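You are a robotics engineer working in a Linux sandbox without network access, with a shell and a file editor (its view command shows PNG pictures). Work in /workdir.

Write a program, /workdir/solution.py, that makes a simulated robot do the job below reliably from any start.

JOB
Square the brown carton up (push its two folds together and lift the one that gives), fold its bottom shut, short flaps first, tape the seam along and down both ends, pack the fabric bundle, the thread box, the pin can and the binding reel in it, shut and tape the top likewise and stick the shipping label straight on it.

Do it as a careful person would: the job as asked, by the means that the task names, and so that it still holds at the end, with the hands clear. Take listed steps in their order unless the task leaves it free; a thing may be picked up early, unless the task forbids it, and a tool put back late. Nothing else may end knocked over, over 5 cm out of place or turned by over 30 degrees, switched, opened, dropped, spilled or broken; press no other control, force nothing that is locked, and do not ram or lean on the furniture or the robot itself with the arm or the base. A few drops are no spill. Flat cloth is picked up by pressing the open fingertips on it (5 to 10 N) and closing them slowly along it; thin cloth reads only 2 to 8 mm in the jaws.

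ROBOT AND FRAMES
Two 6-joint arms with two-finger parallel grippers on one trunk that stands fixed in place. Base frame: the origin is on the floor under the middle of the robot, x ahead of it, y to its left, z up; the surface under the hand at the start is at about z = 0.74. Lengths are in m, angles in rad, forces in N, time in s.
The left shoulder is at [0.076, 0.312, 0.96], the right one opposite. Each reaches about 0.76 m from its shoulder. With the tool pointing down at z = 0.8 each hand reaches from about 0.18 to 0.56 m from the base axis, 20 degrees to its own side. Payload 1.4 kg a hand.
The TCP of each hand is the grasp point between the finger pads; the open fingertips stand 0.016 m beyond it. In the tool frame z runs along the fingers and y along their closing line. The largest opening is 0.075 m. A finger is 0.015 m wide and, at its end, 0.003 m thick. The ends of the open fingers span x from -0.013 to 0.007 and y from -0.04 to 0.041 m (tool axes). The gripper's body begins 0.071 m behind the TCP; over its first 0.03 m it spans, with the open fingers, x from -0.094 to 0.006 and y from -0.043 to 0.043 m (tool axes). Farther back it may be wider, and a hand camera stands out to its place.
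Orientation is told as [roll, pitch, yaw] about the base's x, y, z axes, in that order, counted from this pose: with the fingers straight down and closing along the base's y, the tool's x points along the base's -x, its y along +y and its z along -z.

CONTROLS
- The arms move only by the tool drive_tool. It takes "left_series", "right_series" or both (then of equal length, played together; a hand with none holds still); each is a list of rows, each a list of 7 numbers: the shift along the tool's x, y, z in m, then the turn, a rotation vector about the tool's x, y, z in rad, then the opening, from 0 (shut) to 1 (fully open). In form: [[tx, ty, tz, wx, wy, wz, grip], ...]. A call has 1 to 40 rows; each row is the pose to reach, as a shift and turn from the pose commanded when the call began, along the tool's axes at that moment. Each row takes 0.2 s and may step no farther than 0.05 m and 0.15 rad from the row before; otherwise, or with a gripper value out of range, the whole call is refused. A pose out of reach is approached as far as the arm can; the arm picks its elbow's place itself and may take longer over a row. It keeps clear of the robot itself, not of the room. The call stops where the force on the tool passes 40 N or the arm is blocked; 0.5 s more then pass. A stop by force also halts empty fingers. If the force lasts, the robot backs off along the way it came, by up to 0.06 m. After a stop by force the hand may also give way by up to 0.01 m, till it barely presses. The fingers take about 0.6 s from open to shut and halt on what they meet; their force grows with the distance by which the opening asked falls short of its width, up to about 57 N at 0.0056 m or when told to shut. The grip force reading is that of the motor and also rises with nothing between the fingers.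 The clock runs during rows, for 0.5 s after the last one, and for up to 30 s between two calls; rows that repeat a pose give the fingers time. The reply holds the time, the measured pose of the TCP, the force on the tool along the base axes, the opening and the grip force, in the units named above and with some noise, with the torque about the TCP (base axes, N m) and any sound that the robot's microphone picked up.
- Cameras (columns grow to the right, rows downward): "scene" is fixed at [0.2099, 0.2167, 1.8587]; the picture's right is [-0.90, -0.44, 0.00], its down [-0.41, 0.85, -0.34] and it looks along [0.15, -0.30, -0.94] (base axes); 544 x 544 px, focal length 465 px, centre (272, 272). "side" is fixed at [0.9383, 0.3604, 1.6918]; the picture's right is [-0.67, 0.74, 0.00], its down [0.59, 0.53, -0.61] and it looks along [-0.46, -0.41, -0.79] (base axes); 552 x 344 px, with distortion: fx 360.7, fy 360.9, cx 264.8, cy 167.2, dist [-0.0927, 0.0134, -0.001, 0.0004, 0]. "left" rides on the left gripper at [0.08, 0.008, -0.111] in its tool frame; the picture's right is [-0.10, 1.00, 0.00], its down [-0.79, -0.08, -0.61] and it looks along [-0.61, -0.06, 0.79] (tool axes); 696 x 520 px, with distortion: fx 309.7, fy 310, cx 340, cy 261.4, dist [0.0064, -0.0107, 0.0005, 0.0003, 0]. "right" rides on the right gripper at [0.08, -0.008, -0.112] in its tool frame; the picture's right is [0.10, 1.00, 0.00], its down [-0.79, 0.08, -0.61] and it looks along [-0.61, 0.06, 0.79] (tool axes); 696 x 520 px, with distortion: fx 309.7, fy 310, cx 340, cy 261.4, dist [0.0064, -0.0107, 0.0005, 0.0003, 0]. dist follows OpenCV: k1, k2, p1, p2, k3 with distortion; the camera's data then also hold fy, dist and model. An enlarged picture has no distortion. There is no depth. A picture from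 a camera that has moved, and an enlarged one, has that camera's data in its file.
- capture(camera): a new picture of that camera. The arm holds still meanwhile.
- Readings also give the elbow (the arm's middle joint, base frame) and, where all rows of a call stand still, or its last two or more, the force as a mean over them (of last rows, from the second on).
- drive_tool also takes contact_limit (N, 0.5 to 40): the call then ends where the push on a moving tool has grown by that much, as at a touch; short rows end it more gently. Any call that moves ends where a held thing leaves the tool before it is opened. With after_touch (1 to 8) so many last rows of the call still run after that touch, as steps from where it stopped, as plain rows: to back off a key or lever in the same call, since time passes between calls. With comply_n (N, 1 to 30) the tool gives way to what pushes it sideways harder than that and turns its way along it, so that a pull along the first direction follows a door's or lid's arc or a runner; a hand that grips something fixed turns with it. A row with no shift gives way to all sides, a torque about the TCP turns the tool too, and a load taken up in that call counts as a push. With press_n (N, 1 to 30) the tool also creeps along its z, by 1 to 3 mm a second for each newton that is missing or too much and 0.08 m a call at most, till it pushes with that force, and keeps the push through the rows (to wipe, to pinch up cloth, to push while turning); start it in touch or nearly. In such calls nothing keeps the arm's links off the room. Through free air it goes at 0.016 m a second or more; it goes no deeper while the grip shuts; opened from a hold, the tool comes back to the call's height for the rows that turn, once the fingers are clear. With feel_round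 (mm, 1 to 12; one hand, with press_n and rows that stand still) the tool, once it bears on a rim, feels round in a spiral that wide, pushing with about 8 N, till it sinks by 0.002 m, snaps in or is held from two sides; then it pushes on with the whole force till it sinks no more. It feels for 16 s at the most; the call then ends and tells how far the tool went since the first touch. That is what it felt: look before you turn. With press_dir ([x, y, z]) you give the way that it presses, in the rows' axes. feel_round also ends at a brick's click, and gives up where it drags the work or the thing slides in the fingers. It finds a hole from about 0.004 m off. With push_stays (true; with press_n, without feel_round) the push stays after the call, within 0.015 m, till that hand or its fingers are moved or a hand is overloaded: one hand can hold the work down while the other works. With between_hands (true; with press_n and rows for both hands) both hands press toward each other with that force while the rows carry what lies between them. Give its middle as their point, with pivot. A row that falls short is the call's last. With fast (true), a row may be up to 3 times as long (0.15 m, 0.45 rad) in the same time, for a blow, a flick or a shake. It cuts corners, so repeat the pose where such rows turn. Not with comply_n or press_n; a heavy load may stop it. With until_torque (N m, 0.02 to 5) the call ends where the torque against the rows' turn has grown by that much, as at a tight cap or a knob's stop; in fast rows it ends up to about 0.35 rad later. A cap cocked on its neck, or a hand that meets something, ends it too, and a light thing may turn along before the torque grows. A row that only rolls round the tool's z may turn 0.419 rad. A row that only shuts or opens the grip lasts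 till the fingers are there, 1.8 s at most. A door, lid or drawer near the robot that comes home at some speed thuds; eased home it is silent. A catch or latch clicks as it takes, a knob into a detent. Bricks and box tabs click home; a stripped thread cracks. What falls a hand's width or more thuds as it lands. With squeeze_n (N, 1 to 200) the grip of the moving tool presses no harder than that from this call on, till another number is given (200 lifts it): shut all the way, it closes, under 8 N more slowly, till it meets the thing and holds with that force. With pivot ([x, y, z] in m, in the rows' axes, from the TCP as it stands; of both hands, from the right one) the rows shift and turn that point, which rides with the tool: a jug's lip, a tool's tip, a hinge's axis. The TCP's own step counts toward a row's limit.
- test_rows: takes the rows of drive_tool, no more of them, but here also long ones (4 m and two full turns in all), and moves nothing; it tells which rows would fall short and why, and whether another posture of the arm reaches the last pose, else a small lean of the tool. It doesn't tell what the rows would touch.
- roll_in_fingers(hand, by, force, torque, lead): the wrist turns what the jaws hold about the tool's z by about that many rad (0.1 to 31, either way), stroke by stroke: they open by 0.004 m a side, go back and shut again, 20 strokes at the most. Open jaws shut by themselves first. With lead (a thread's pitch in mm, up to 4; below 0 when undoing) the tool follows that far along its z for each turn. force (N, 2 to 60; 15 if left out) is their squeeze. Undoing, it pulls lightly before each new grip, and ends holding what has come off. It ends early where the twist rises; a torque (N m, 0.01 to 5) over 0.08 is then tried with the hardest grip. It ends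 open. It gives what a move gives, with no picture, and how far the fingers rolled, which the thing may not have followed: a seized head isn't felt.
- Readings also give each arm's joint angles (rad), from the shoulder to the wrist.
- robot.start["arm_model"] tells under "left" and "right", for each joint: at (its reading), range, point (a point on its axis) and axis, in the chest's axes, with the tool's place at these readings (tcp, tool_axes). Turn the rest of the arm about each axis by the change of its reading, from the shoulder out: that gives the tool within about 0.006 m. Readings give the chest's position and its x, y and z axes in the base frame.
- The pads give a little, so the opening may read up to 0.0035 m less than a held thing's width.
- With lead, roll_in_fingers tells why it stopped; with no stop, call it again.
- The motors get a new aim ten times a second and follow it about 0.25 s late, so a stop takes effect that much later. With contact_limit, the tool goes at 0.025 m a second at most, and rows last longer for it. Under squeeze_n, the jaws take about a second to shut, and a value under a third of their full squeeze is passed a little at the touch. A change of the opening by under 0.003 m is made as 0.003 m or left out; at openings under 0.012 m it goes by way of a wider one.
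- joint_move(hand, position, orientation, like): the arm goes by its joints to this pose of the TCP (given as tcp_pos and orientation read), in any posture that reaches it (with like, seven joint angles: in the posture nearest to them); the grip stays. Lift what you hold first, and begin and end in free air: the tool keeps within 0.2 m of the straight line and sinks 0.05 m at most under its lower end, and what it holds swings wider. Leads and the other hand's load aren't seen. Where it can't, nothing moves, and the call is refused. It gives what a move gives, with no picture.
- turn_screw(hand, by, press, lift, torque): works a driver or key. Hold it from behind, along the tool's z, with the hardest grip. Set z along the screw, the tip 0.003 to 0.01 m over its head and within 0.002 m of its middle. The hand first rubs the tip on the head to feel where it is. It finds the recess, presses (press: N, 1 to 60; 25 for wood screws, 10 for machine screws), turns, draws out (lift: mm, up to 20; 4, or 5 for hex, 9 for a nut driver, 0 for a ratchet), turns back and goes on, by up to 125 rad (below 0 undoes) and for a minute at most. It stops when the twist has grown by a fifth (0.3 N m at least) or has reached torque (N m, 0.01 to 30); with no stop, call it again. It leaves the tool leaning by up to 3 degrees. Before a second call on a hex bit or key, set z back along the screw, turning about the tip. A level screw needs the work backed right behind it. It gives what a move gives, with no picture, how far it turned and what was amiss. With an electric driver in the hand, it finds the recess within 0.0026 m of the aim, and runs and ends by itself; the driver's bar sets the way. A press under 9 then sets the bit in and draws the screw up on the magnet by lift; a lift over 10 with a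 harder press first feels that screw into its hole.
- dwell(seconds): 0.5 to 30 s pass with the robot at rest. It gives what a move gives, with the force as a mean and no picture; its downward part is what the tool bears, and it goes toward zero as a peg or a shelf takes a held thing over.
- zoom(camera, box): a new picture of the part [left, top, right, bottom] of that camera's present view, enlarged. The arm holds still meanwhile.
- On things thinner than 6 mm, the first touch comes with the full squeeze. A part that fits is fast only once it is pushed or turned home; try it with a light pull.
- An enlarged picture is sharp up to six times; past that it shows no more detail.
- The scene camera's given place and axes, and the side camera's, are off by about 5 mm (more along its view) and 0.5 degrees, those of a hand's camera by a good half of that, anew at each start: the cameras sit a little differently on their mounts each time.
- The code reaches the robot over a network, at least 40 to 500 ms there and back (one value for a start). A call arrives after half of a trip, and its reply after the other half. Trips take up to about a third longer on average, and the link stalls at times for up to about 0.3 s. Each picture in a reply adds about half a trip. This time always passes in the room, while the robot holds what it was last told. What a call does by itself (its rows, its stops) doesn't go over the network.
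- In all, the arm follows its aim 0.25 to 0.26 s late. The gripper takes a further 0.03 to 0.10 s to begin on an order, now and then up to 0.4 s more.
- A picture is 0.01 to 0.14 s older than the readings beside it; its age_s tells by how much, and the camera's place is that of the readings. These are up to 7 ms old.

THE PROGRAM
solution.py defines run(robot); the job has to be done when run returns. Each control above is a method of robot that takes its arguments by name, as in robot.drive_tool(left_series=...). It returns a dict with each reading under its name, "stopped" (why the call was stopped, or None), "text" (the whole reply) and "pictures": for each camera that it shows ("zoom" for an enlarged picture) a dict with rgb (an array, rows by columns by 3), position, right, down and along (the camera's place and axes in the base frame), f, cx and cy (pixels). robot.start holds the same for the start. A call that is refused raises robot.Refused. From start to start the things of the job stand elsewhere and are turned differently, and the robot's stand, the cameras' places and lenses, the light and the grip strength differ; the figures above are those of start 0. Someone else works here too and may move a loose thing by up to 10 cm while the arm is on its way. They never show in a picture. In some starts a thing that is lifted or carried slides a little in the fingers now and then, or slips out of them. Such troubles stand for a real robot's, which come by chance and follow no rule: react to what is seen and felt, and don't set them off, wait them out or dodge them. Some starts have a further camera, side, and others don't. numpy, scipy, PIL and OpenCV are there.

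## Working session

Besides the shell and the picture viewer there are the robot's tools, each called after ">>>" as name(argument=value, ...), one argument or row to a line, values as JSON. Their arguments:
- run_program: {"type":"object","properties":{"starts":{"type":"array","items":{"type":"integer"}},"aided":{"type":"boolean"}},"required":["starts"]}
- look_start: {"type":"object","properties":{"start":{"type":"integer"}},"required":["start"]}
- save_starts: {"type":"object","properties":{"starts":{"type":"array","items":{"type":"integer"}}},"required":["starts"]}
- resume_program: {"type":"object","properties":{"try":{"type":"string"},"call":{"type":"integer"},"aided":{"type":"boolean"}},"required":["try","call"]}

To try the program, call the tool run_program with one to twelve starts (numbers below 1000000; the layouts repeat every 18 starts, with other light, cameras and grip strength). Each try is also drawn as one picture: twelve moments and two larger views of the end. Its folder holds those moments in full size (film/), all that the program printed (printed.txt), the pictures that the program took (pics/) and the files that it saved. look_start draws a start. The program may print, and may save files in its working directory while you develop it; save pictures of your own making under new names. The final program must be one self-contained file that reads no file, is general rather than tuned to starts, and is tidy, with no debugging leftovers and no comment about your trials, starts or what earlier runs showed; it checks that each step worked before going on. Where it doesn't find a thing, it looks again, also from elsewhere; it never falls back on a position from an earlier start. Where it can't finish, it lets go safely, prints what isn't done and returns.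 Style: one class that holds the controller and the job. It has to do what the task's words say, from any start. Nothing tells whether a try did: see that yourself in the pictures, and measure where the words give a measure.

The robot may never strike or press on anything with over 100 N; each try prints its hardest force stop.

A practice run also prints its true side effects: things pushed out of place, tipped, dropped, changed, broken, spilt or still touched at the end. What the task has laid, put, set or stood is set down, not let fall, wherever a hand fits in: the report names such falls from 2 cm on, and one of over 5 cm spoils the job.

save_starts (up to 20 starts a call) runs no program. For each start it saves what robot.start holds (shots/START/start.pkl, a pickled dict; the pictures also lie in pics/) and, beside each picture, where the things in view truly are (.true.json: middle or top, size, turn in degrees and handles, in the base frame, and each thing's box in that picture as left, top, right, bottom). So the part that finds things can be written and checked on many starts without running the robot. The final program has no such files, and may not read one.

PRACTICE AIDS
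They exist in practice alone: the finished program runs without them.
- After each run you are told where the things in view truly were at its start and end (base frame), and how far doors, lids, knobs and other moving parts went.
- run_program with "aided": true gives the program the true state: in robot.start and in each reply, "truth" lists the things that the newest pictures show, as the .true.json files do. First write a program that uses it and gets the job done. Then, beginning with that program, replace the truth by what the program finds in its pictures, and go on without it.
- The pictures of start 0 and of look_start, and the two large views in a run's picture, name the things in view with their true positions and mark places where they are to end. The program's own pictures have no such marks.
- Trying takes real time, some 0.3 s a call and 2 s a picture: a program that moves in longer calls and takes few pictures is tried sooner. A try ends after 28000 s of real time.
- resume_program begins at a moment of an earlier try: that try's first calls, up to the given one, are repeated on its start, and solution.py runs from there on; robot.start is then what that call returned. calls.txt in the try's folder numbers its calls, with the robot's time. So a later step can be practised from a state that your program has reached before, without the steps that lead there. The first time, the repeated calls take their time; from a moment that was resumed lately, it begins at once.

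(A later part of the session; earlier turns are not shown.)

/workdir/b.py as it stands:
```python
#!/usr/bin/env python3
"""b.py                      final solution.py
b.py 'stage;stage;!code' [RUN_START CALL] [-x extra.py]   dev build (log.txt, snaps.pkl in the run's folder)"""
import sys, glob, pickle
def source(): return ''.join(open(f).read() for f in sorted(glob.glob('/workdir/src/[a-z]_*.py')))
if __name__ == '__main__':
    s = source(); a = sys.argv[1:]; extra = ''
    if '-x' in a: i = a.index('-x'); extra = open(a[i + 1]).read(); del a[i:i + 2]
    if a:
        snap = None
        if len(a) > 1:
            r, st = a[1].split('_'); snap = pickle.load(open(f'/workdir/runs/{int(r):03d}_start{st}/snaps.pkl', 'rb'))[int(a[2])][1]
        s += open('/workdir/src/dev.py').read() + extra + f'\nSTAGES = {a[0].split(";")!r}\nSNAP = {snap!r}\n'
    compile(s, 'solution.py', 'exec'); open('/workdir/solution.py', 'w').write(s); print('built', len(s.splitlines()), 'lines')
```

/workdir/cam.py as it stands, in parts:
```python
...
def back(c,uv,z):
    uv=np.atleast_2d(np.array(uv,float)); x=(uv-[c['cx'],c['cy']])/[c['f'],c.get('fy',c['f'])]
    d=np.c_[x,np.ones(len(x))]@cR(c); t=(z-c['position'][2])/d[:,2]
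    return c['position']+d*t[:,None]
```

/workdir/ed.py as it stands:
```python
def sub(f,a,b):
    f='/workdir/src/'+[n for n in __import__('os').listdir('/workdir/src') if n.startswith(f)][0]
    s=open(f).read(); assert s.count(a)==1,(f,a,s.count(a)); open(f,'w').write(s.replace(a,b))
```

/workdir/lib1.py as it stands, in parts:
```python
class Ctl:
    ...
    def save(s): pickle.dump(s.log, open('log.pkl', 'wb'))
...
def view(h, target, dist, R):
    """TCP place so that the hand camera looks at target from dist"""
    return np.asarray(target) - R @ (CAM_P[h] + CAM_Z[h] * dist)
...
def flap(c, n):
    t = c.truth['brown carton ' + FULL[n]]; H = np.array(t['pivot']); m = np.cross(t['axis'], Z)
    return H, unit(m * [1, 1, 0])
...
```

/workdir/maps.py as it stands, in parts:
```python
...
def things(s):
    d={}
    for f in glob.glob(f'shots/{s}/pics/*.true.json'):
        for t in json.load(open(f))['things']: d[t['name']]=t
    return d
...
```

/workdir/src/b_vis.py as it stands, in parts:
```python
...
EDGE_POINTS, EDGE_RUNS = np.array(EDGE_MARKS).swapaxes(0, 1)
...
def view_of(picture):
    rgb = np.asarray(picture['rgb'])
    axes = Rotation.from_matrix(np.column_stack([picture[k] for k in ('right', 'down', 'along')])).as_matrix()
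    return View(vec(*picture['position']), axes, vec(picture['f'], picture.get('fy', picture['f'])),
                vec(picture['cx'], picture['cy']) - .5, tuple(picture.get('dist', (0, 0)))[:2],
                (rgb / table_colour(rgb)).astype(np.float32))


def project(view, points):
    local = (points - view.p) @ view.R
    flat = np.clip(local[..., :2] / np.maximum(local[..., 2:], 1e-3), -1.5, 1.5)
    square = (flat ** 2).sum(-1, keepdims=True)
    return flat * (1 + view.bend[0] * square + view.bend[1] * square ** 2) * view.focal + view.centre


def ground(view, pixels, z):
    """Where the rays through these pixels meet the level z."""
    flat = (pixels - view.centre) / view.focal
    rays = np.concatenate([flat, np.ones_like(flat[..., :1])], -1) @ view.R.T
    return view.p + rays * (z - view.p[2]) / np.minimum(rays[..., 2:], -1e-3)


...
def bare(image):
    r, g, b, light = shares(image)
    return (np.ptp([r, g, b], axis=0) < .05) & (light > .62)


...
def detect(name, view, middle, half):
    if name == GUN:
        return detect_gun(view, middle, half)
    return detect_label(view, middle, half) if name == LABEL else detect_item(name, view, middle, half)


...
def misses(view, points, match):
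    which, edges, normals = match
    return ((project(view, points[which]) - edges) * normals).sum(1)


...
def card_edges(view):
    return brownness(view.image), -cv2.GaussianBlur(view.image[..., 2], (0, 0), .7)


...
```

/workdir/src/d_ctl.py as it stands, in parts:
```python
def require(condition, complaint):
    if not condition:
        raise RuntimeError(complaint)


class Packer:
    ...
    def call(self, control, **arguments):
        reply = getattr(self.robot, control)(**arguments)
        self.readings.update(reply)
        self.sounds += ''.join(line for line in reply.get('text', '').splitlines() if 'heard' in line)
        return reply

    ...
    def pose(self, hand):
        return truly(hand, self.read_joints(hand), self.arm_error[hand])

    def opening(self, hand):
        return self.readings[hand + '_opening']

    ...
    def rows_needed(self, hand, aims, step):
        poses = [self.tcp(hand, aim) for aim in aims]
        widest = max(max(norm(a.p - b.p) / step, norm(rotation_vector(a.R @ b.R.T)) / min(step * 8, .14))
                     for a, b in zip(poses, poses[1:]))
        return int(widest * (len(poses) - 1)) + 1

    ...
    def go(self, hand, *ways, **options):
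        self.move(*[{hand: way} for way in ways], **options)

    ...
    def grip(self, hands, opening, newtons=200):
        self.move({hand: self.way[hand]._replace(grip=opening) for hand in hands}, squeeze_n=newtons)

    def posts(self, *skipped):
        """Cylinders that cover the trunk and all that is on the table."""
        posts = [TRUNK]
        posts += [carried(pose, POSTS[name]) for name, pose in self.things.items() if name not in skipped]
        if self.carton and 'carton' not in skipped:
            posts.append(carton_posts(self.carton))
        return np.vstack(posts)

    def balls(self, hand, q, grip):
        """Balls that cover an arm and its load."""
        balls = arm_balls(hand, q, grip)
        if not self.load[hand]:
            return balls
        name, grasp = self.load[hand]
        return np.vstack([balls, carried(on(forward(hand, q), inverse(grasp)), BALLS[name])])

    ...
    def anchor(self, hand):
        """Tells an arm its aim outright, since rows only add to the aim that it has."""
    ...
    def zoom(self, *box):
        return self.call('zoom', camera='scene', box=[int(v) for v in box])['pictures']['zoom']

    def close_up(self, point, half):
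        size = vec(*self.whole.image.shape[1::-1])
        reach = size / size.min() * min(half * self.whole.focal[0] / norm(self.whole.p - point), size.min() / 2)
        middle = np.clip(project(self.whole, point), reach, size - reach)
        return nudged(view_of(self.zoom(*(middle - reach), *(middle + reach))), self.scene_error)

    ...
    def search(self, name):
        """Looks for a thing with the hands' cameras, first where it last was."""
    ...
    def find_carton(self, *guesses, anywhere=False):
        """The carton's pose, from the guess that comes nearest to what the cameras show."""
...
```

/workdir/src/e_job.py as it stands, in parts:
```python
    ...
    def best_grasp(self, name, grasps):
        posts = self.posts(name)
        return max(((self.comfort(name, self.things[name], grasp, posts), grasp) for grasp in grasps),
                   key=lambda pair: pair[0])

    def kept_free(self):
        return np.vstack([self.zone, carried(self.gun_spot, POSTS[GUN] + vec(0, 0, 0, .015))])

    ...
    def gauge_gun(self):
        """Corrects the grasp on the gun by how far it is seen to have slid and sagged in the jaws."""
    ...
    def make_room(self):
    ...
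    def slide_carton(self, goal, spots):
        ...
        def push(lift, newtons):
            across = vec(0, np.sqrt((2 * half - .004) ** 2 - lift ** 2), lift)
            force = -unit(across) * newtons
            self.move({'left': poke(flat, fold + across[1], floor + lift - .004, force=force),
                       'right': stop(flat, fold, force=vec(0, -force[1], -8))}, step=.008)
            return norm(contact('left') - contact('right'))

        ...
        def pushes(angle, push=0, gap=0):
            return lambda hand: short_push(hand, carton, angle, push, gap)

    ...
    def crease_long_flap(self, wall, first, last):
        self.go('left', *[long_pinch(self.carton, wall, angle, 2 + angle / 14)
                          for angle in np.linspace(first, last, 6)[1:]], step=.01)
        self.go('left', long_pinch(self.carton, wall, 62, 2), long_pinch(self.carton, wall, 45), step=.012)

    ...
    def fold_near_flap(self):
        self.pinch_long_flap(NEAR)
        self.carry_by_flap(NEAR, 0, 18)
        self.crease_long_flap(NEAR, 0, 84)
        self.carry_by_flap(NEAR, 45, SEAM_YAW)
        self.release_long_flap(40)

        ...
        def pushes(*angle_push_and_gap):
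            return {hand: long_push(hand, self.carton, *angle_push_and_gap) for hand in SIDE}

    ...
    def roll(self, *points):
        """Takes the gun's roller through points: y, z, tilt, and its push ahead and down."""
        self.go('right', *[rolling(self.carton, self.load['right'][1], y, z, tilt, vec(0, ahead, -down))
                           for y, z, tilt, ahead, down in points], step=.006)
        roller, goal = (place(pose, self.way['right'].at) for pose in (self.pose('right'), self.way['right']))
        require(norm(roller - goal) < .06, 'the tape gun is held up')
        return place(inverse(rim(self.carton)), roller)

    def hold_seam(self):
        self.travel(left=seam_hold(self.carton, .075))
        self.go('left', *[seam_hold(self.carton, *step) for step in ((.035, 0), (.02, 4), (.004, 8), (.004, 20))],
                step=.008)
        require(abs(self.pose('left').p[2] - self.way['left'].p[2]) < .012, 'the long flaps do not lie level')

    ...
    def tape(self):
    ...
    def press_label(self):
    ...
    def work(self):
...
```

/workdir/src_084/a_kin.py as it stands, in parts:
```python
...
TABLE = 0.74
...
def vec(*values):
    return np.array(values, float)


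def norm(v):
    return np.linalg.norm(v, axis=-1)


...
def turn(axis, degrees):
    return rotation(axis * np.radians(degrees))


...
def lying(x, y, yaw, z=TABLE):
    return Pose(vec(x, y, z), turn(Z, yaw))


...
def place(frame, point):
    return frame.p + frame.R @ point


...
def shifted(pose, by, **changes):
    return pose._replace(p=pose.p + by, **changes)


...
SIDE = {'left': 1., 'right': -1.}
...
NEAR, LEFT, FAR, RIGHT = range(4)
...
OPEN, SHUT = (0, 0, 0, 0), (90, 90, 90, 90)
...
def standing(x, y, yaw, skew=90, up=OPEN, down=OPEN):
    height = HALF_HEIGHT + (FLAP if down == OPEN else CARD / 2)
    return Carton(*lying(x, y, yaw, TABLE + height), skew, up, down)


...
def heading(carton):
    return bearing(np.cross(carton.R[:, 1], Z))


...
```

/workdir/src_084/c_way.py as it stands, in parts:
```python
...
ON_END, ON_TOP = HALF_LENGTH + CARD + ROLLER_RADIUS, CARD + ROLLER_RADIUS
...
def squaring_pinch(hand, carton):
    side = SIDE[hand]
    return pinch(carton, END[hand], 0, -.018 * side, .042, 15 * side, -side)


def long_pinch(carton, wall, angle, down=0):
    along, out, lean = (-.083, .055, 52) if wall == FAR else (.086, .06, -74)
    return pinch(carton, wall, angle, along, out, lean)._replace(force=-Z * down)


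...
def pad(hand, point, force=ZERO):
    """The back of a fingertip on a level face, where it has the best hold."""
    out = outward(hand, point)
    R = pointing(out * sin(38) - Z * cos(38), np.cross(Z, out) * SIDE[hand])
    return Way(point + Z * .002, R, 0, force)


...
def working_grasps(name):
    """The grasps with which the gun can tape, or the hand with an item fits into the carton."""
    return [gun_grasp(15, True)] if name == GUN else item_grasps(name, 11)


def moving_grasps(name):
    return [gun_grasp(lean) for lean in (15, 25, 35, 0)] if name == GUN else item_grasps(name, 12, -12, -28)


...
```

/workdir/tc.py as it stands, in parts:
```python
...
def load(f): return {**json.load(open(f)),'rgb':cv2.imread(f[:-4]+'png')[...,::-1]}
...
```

```bash
cd /workdir && ls v | grep -i "board\|leaf\|end\|wall" | head; ls runs | head -5; ls runs/001*/pics | head -20
```

```text
002_start9
003_start9
004_start9
005_start9
006_start9ls: cannot access 'runs/001*/pics': No such file or directory
```

```bash
cd /workdir && ls v | head -50; cat x3.py; cat pic.py; ls runs/084_start20/pics | head -8; python3 -c "
from PIL import Image; import glob
print(Image.open(sorted(glob.glob('runs/084_start20/pics/*zoom*.png'))[0]).size)"
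```

```text
a.png
all0.png
all1.png
all2.png
b.png
calres.pkl
m.png
maps.png
def side_look(self,hand,target,az,dist=.25,el=25):
    best=None
    for roll in range(-180,180,20):
      for e in (el,el+10,el+20):
        for a in (az,az-15,az+15,az-30,az+30):
            sight=turn(Z,a)@vec(cos(e),0,-sin(e)); C=pointing(sight,-Y)@turn(Z,roll)@turn(X,-14)
            w=on(Pose(target-sight*dist,C),inverse(self.mount[hand])); w=Way(*w,1)
            if margin(hand,w)>.1:
                B=arm_balls(hand,solve(hand,w),1); o=OTHER[hand]
                if post_gap(B,self.posts())>.03 and (B[:,2]-B[:,3]).min()>TABLE+.02 and ball_gap(B,self.balls(o,solve(o,self.way[o]),1))>.05:
                    c=abs(a-az)/2+e
                    if not best or c<best[0]: best=(c,w)
    if best: self.travel(**{hand:best[1]}); look(self,hand,target,.09)
    else: log('no look')
def e1(self):
    c=self.carton
    side_look(self,'left',place(c,Y*.105),-80); self.park()
    side_look(self,'right',place(c,-Y*.105),80); self.park()
_roll=Packer.roll
def roll(self,*pts):
    if self.carton.down==SHUT and len(pts)==1 and abs(pts[0][3])>5 and pts[0][2] in (0,55):
        p=pts[0]
        for z in np.linspace(-.05 if p[2]==0 else -.012,p[1],7)[1:-1]: _roll(self,(p[0],z,*p[2:]))
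    return _roll(self,*pts)
Packer.roll=roll
import sys,glob,re
def pic(run,call):
    r,st=run.split('_'); d=f'runs/{int(r):03d}_start{st}'
    L=[l.split() for l in open(d+'/calls.txt')]
    cams=[int(l[0]) for l in L if l[0].isdigit() and l[-1] in('zoom','capture')]
    F=sorted((f for f in glob.glob(d+'/pics/*.png') if not f.split('/')[-1].startswith('000_')),key=lambda f:int(f.split('/')[-1].split('_')[0]))
    assert len(F)==len(cams),(len(F),len(cams))
    return F[cams.index(max(c for c in cams if c<=call))]
if __name__=='__main__': print(*[pic(*(a.split('@')[0],int(a.split('@')[1]))) for a in sys.argv[1:]])
000_left.json
000_left.png
000_right.json
000_right.png
000_scene.json
000_scene.png
000_side.json
000_side.png
(544, 544)
```

```bash
cd /workdir && cat > solution.py <<'E'
def run(robot):
    for box in ([375,120,470,215],[450,120,544,214],[375,195,470,290],[450,195,544,289]):
        robot.zoom(camera='scene', box=box)
E
```

```text
(no output)
```

>>> run_program(
  starts=[20],
  aided=true,
)

```text
start 20: the program ran to its end; ended at 3 s after 4 calls; force stops 0; side effects: none; picture: runs/086_start20/film.png
truly, at the start (base frame, m): brown carton middle [0.49, 0.083, 0.742], turned -75.0 degrees; fabric bundle middle [0.476, 0.303, 0.756], turned 105.0 degrees; brown carton inside top [0.454, 0.073, 0.821], turned -75.0 degrees; thread box middle [0.567, 0.275, 0.755], turned -106.0 degrees; pin can middle [0.44, -0.234, 0.753], turned -104.0 degrees; binding reel middle [0.41, -0.359, 0.757], turned -60.0 degrees; shipping label middle [0.651, 0.254, 0.815], turned -96.0 degrees; brown carton back bottom flap middle [0.451, -0.09, 0.751], turned to 0.0 degrees (shut 90.0, open 0.0); brown carton front bottom flap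 middle [0.41, 0.061, 0.742], turned to 0.0 degrees (shut 90.0, open 0.0); brown carton right bottom flap middle [0.461, -0.112, 0.744], turned to -0.0 degrees (shut 90.0, open 0.0); brown carton left bottom flap middle [0.408, 0.084, 0.748], turned to 0.0 degrees (shut 90.0, open 0.0); brown carton back wall middle [0.532, -0.068, 0.751], turned to 178.0 degrees (shut 90.0, open 0.0); brown carton left wall middle [0.484, 0.105, 0.748], turned to 2.0 degrees (shut 90.0, open 0.0); brown carton back top flap middle [0.612, -0.046, 0.751], turned to 0.0 degrees (shut 90.0, open 0.0); brown carton left top flap middle [0.561, 0.126, 0.748], turned to 0.0 degrees (shut 90.0, open 0.0); brown carton front top flap middle [0.571, 0.105, 0.742], turned to 0.0 degrees (shut 90.0, open 0.0)
truly, at the end (base frame, m): brown carton middle [0.49, 0.083, 0.742], turned -75.0 degrees; fabric bundle middle [0.476, 0.303, 0.756], turned 105.0 degrees; brown carton inside top [0.454, 0.073, 0.821], turned -75.0 degrees; thread box middle [0.567, 0.275, 0.755], turned -106.0 degrees; pin can middle [0.44, -0.234, 0.753], turned -104.0 degrees; binding reel middle [0.41, -0.359, 0.757], turned -60.0 degrees; shipping label middle [0.651, 0.254, 0.815], turned -96.0 degrees; brown carton back bottom flap middle [0.451, -0.09, 0.751], turned to 0.0 degrees (shut 90.0, open 0.0); brown carton front bottom flap middle [0.41, 0.061, 0.742], turned to 0.0 degrees (shut 90.0, open 0.0); brown carton right bottom flap middle [0.461, -0.112, 0.744], turned to -0.0 degrees (shut 90.0, open 0.0); brown carton left bottom flap middle [0.408, 0.084, 0.748], turned to 0.0 degrees (shut 90.0, open 0.0); brown carton back wall middle [0.532, -0.068, 0.751], turned to 178.0 degrees (shut 90.0, open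 0.0); brown carton left wall middle [0.484, 0.105, 0.748], turned to 2.0 degrees (shut 90.0, open 0.0); brown carton back top flap middle [0.612, -0.046, 0.751], turned to 0.0 degrees (shut 90.0, open 0.0); brown carton left top flap middle [0.561, 0.126, 0.748], turned to 0.0 degrees (shut 90.0, open 0.0); brown carton front top flap middle [0.571, 0.105, 0.742], turned to 0.0 degrees (shut 90.0, open 0.0)
truly, parts that move: brown carton back bottom flap turns from 90 (shut) to 0 (open) degrees: 0 at the start, 0 to 0 on the way, 0 at the end; brown carton front bottom flap turns from 90 (shut) to 0 (open) degrees: 0 at the start, 0 to 0 on the way, 0 at the end; brown carton right bottom flap turns from 90 (shut) to 0 (open) degrees: -0 at the start, -0 to -0 on the way, -0 at the end; brown carton left bottom flap turns from 90 (shut) to 0 (open) degrees: 0 at the start, 0 to 0 on the way, 0 at the end; brown carton back wall turns from 90 (shut) to 0 (open) degrees: 178 at the start, 178 to 178 on the way, 178 at the end; brown carton left wall turns from 90 (shut) to 0 (open) degrees: 2 at the start, 2 to 2 on the way, 2 at the end; brown carton back top flap turns from 90 (shut) to 0 (open) degrees: 0 at the start, 0 to 0 on the way, 0 at the end; brown carton left top flap turns from 90 (shut) to 0 (open) degrees: 0 at the start, 0 to 0 on the way, 0 at the end
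```

```bash
cd /workdir && python3 b.py && python3 - <<'E'
import glob, json, numpy as np, cv2, b
from PIL import Image
g={}; exec(b.source(), g); globals().update(g)
out=None
yaw=-4
u,v=np.meshgrid(np.arange(1100)*.0005, np.arange(900)*.0005)
P=(np.dstack([.225-v,.275-u,0*u])@turn(Z,yaw).T)+vec(.97,-.02,.742)
out=np.zeros((900,1100,3),np.uint8)
for f in sorted(glob.glob('runs/086_start20/pics/*zoom*.png')):
    d=json.load(open(f[:-4]+'.json')); rgb=np.array(Image.open(f).convert('RGB')); d['rgb']=rgb
    vw=view_of(d); px=project(vw,P).astype(np.float32); m=(px>1).all(2)&(px<542).all(2)
    out[m]=cv2.remap(rgb,px,None,cv2.INTER_LINEAR)[m]
Image.fromarray(out).save('v/board.png')
E
```

```text
built 1853 lines
```

View /workdir/v/board.png

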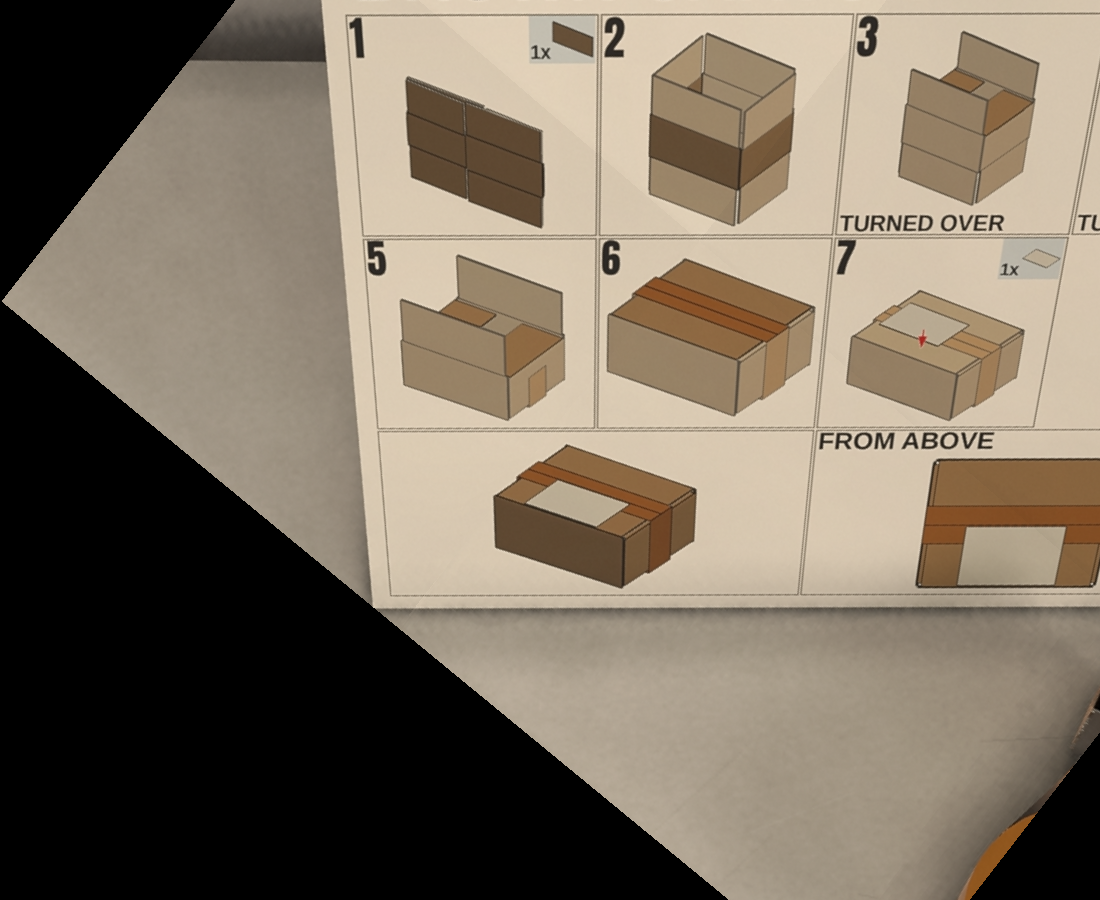

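```bash
cd /workdir && python3 - <<'E'
import glob,re
for f in sorted(glob.glob('runs/08[0-4]*/log.txt')):
    rows=[];step=None
    for l in open(f):
        if l.startswith('== '):
            step=l.split()[1]
            if step=='tape': rows.append([])
        elif step=='tape' and l.split()[1]=='roll':
            h=re.search(r'heard: ([a-z, ]*)',l); rows[-1].append(''.join(w.strip()[0] for w in h[1].split(',') if w.strip()) if h else '-')
    if rows: print(f.split('/')[1].replace('start',''),' | '.join(' '.join(r) for r in rows))
E
```

```text
080_0 - rr - - rrr rrrr rr - r r s - | r rsr r rrr rrrr rr - r rsr rs -
080_4 - r r - rrr rrrr r r r r - - s - | r rsr - - rrr rrrr r r r rsr - - s -
080_6 - rr - rrr rrrr r r r r s -
080_8 - rr - rrr rrrrr r r r r - - s - |  | r rsr r rrr rrrr r r r rsr rs -
081_10 - rr - rrr rrrr r r r r - s - | r rsr r rr rrrr rr - r rsr s -
081_11 - r r - rrr rsr r r r r s - | - r r - rrr rrrrr r r r r s - | r rsrr r - rrr rrrr r r r rsr s -
081_12 - rr - rrr rrrr r r r r s - | - rr - rrr rrrr r r r r s - | - rr r rrr rrrr r r r r s - | - rr r rrr rrrr r r r r s -
081_3 - r r - rrr rrrrr r r r r s - | r rsr - rrr rrrr rr - r rsr - - s -
081_5 - r r - rrr rrrrr r r r r s - | r rsrr - rrr rrrr rr - r rsr rs -
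081_6 - rr - - rrr rrrrr r r r r - - s -
082_13 - r - rrr rrrrr rr - r r s - | r rsr - rrr rrrrr rr - r rsr r s -
082_14 - r r - rrr rrrrr r r r r - - - s | r rsr r - rrr rrrrr r r r rsr - - s -
082_16 - rr - - rrr rrrrr r r r r s - | r rsrr - rr rrrrr r r r rsr rs -
082_17 - rr - - rrr rrrrr r r r r s - | r rsrr - r rrr rrrrr r r r rsr - s -
082_21 - r r rrr rrrrr r r r r s - | r rsr - rr rrrr rr - r rsr s -
082_24 - r - rrr rrrrr r r r r - - s - | r rsr - rrr rrrrr r r r rsr - - s -
083_19 - rr - rrr rrrrr r r r r - - s - | r rsr r rrr rrrr r r r rsr - - s -
083_25 - rr - rrr rrrrr r r r r s - | r rsr r rrr rrrr r r r rsr - - s -
083_30 - rr r rrr rrrrr r r r r s - | r rsrr - rrr rrrrr r r r rsr s -
083_33 - rr r rrr rrrrr r r r r s - | r rsr r rrr rrrr rr - r rsr s -
083_39 - rr - rrr rrrrr r r r r s - | r rsr - rrr rrrrr rr - r rsrr s -
084_20 - r r - rrr rrrrr r r r r s - | r rsr r rr rrrr r r r rsr rs -
084_23 - rr r rrr rrrrr r r r r - s - | r rsrr - rrr rrrrr r r r rsr rs -
084_28 - r - rrr rrrrr r r r r - - s - | r rsr r rrr rrrr r r r rsr - - - s
084_38 - rr r rrr rrrrr r r r r s - | r rsr r rr rrrr r r r rsrr - s -
084_48 - rr - rrr rrrrr r r r r s - | r sr r rrr rrrr r r r rsr rs -
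084_51 - rr - rrr rrrrr r r r r s - | r rsrr r rrr rrrr rr - r rsr s -
```

```bash
cd /workdir && export OMP_NUM_THREADS=1 && python3 - <<'E'
from ed import sub
# checks
sub('d', '''    def take_over(self):''', '''    def arrived(self, hands, slack):
        """Whether these hands have come this near to their waypoints."""
        return all(norm(self.pose(hand).p - self.way[hand].p) < slack for hand in hands)

    def take_over(self):''')
sub('d', '''        for hand, goal in goals.items():
            if hand in self.adrift or norm(self.pose(hand).p - goal.p) > .012:
                self.anchor(hand)
            require(norm(self.pose(hand).p - goal.p) < .03, f'the {hand} hand is held up')''',
'''        for hand in goals:
            if hand in self.adrift or not self.arrived([hand], .012):
                self.anchor(hand)
            require(self.arrived([hand], .03), f'the {hand} hand is held up')''')
sub('e', '''        if any(norm(self.pose(hand).p - self.way[hand].p) > .026 for hand in SIDE):''', '''        if not self.arrived(SIDE, .026):''')
sub('e', '''pushes(last, 4), step=.01)
''', '''pushes(last, 4), step=.01)
        folded = self.arrived(SIDE, .026)
''')
sub('e', '''        self.carton = carton._replace(skew=90, up=(0, last / 2, 0, last / 2))
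        self.find_carton(self.carton)
''', '''        self.carton = carton._replace(skew=90, up=(0, last / 2, 0, last / 2))
        require(folded, 'the short flaps do not go down')
        self.find_carton(self.carton)
''')
sub('e', '''    def hold_card(self, hands):
        self.grip(hands, 0)
        require(all(.0008 < self.opening(hand) < .007 for hand in hands), 'the jaws have missed a flap')
''', '''    def holds_card(self, hand):
        return .0008 < self.opening(hand) < .007

    def hold_card(self, hands):
        self.grip(hands, 0)
        require(all(map(self.holds_card, hands)), 'the jaws have missed a flap')
''')
sub('e', '''    def crease_long_flap(self, wall, first, last):
        self.go('left', *[long_pinch(self.carton, wall, angle, 2 + angle / 14)
                          for angle in np.linspace(first, last, 6)[1:]], step=.01)
''', '''    def crease_long_flap(self, wall, start):
        """Bends the pinched flap from this angle down on to the short ones, and lets it spring back."""
        self.go('left', *[long_pinch(self.carton, wall, angle, 2 + angle / 14)
                          for angle in np.linspace(start, 84, 6)[1:]], step=.01)
        require(self.holds_card('left') and self.arrived(['left'], .026), 'a long flap does not go down')
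''')
sub('e', 'self.crease_long_flap(FAR, 55, 84)', 'self.crease_long_flap(FAR, 55)')
sub('e', 'self.crease_long_flap(NEAR, 0, 84)', 'self.crease_long_flap(NEAR, 0)')
sub('e', '''        self.gauge_gun()
        x, y, _ =''', '''        self.gauge_gun()
        self.sounds = ''
        x, y, _ =''')
sub('e', '''        self.roll((-ON_END, -.004, 0, 6.5, 0))
''', '''        self.roll((-ON_END, -.004, 0, 6.5, 0))
        require('rip' in self.sounds, 'no tape is heard to unroll on the right end')
''')
sub('e', '''        self.roll((ON_END, -.008, 55, -2, .5), (ON_END, -.012, 55, -6, .5))
''', '''        self.sounds = ''
        self.roll((ON_END, -.008, 55, -2, .5), (ON_END, -.012, 55, -6, .5))
''')
sub('e', '''        require(abs(y - ON_END) < .015, "the roller is not on the carton's end")
''', '''        require(abs(y - ON_END) < .015, "the roller is not on the carton's end")
        require('rip' in self.sounds, 'no tape is heard to unroll on the left end')
''')
# long lines and shadows
sub('d', '''        self.things[name], self.last_seen[name] = shifted(self.things[name], shift), shifted(self.last_seen[name], shift)
''', '''        self.things[name] = shifted(self.things[name], shift)
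        self.last_seen[name] = shifted(self.last_seen[name], shift)
''')
sub('e', '''        posts, grasps = self.posts(name, *ignored), working_grasps(name)
''', '''        posts, grasps = self.posts(name, *ignored), working_grasps(name)
        later_grasps = grasps[::1 + len(grasps) // 6]
''')
sub('e', 'for later in grasps[::1 + len(grasps) // 6]))', 'for later in later_grasps))')
sub('e', '''        gave = any(push(*step) < length - .012 for step in ((.03, 10), (.06, 15), (.09, 20), (.12, 20), (.15, 22), (.18, 26)))
''', '''        gave = any(push(lift, newtons) < length - .012
                   for lift, newtons in ((.03, 10), (.06, 15), (.09, 20), (.12, 20), (.15, 22), (.18, 26)))
''')
sub('a', '''    above = balls[:, None, 2] - posts[None, :, 2]
    outside = np.hypot(np.maximum(aside, 0), np.maximum(above, 0))
    return (outside + np.minimum(np.maximum(aside, above), 0) - balls[:, None, 3]).min()''', '''    over = balls[:, None, 2] - posts[None, :, 2]
    outside = np.hypot(np.maximum(aside, 0), np.maximum(over, 0))
    return (outside + np.minimum(np.maximum(aside, over), 0) - balls[:, None, 3]).min()''')
sub('b', '''    run = project(view, points + (EDGE_RUNS @ blocks).reshape(-1, 3) * .01) - pixels
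    normals = run[:, ::-1] * vec(1, -1) / (norm(run)[:, None] + 1e-9)''', '''    runs = project(view, points + (EDGE_RUNS @ blocks).reshape(-1, 3) * .01) - pixels
    normals = runs[:, ::-1] * vec(1, -1) / (norm(runs)[:, None] + 1e-9)''')
sub('b', '''    pad = int(far * view.focal[0] / norm(view.p - middle) / 2) + 1
    window = np.pad(evidence, pad)[top:top + height + 2 * pad, left:left + width + 2 * pad]''', '''    border = int(far * view.focal[0] / norm(view.p - middle) / 2) + 1
    window = np.pad(evidence, border)[top:top + height + 2 * border, left:left + width + 2 * border]''')
sub('b', '''    _, score, _, place = cv2.minMaxLoc(scores)
    return ground(view, project(view, middle) + (vec(*place) - pad) * 2, middle[2]) - middle, score''', '''    _, score, _, corner = cv2.minMaxLoc(scores)
    return ground(view, project(view, middle) + (vec(*corner) - border) * 2, middle[2]) - middle, score''')
sub('e', 'upright, frame = self.carton, lying', 'before, frame = self.carton, lying')
sub('e', 'heading(upright), 90, SHUT)', 'heading(before), 90, SHUT)')
sub('e', 'self.find_carton(upright)', 'self.find_carton(before)')
# docstrings
def doc(f, head, text, indent):
    sub(f, head + '\n', head + '\n' + ' ' * indent + '"""' + text + '"""\n')
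for f, head, text in [
 ('a', 'def lying(x, y, yaw, z=TABLE):', 'A level frame, on the table unless a height is given.'),
 ('a', 'def standing(x, y, yaw, skew=90, up=OPEN, down=OPEN):', 'The upright carton, on its open flaps or on a shut face.'),
 ('a', 'def heading(carton):', "The carton's yaw; at 0 its length runs across in front of the robot."),
 ('b', 'def bare(image):', "Where an image has the table's colour."),
 ('b', 'def misses(view, points, match):', 'By how many pixels the matched points miss their edges.'),
 ('b', 'def card_edges(view):', "Two images that fall at the card's edge: its brownness, and its lack of blue."),
 ('b', 'def detect(name, view, middle, half):', "A thing's pose within a rectangle of the table, or None."),
 ('c', 'def squaring_pinch(hand, carton):', "The jaws on the short flap at the hand's own end."),
 ('c', 'def long_pinch(carton, wall, angle, down=0):', 'The left jaws on the left corner of a long flap.'),
 ('c', 'def moving_grasps(name):', 'The grasps with which a thing can be moved about the table.')]:
    doc(f, head, text, 4)
for f, head, text in [
 ('d', '    def call(self, control, **arguments):', "Uses one of the robot's controls, and keeps the readings and sounds that come back."),
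 ('d', '    def rows_needed(self, hand, aims, step):', 'Into how many rows a path must be cut so that none is longer than a step.'),
 ('d', '    def close_up(self, point, half):', "The scene camera's enlarged view of what lies this far round a point."),
 ('e', '    def best_grasp(self, name, grasps):', 'The comfort of the best of these grasps on a thing, and that grasp.'),
 ('e', '    def kept_free(self):', "Cylinders that cover the work zone and the gun's resting place."),
 ('e', '    def make_room(self):', 'Clears the work zone of items, and lays the gun ready for taping.'),
 ('e', '    def slide_carton(self, goal, spots):', 'Drags the carton till it is seen at the goal.'),
 ('e', '    def fold_near_flap(self):', 'Folds the near long flap, and turns the carton by it to where the gun can follow the seam.'),
 ('e', '    def hold_seam(self):', 'Holds both long flaps shut with the open left hand.'),
 ('e', '    def tape(self):', 'Tapes the upper seam along and down both ends, and lays the gun down again.'),
 ('e', '    def press_label(self):', 'Presses the whole label on, and sees whether it lies straight.'),
 ('e', '    def work(self):', 'Does the job, or as much of it as can be done.')]:
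    doc(f, head, text, 8)
sub('a', '''# the flaps that are up. Its walls, and their flaps, go round as near, left, far, right.
''', '''# the flaps that are up. Its walls, and their flaps, go round as near, left, far, right.
# The skew is the angle between the walls; up and down tell how far each flap is folded in.
''')
E
python3 b.py && python3 lint.py | grep -v "no doc"; Q=-q python3 dr.py '!job(self,"make_room")'
```

```text
built 1894 lines
0: 1047s end_tape/roll arms 0.017; fetch/pick feeder left 0.010
1: 1006s end_tape/roll arms 0.018; fetch/pick feeder left 0.005
2: 1075s end_tape/roll arms 0.018
3: 1109s open_carton/push margin left j6 -0.039; stand_up/travel trunk left 0.008; end_tape/roll arms 0.016
4: 1009s end_tape/roll arms 0.018
5: 1025s end_tape/roll arms 0.018
6: 1026s end_tape/roll arms 0.018
7: 1056s end_tape/roll arms 0.018
8: 1030s end_tape/roll arms 0.018
9: 1034s open_carton/push margin left j6 -0.028; end_tape/roll arms 0.017
10: 1054s end_tape/roll arms 0.018
11: 1042s end_tape/roll arms 0.018
12: 1045s end_tape/roll arms 0.018
13: 1026s end_tape/roll arms 0.018; fetch/pick feeder left 0.005
14: 1046s end_tape/roll arms 0.018
15: 1082s relocate/pick feeder left 0.011; pick/grip feeder left 0.011; open_carton/push margin left j6 0.035; end_tape/roll arms 0.016
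16: 1038s stand_up/travel margin left j3 0.035; end_tape/roll arms 0.018
17: 1038s end_tape/roll arms 0.018
```

```bash
cd /workdir && python3 b.py && python3 -c "
import solution; print(solution.run)" && tail -25 solution.py && cp solution.py final_087.py
```

```text
built 1894 lines
<function run at 0x7f6774841da0>

    def work(self):
        """Does the job, or as much of it as can be done."""
        shut = [(self.fold_short_flaps,), (self.fold_far_flap,), (self.fold_near_flap,), (self.press_long_flaps,)]
        job = {'square the carton up': [(self.map_table,), (self.calibrate,), (self.map_table,), (self.map_room,),
                                        (self.make_room,), (self.open_carton,), (self.erect,), (self.square,)],
               'fold its bottom shut': shut,
               'tape its bottom': [(self.tape,)],
               'pack it': [(self.lay_on_side,), (self.stand_on_bottom,), *[(self.pack, name) for name in ITEMS]],
               'shut its top': shut,
               'tape its top': [(self.tape,)],
               'stick the label on': [(self.lay_label,), (self.press_label,)]}
        try:
            for part, steps in list(job.items()):
                for step in steps:
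                    self.attempt(*step)
                del job[part]
        except (RuntimeError, self.robot.Refused) as trouble:
            print(f'Stopped, as {trouble}. Still to do: {", ".join(job)}.')
            with contextlib.suppress(RuntimeError, self.robot.Refused):
                self.let_go()


def run(robot):
    Packer(robot).work()
```

```bash
cd /workdir && python3 - <<'E'
from ed import sub
sub('e', '''            except (RuntimeError, self.robot.Refused):
                if not tries_left:
                    raise
''', '''            except (RuntimeError, self.robot.Refused) as trouble:
                if not tries_left:
                    raise
                print(f'Trying again, as {trouble}.')
''')
E
python3 b.py && python3 -c "import solution" && cp solution.py final_087.py
```

```text
built 1895 lines
```

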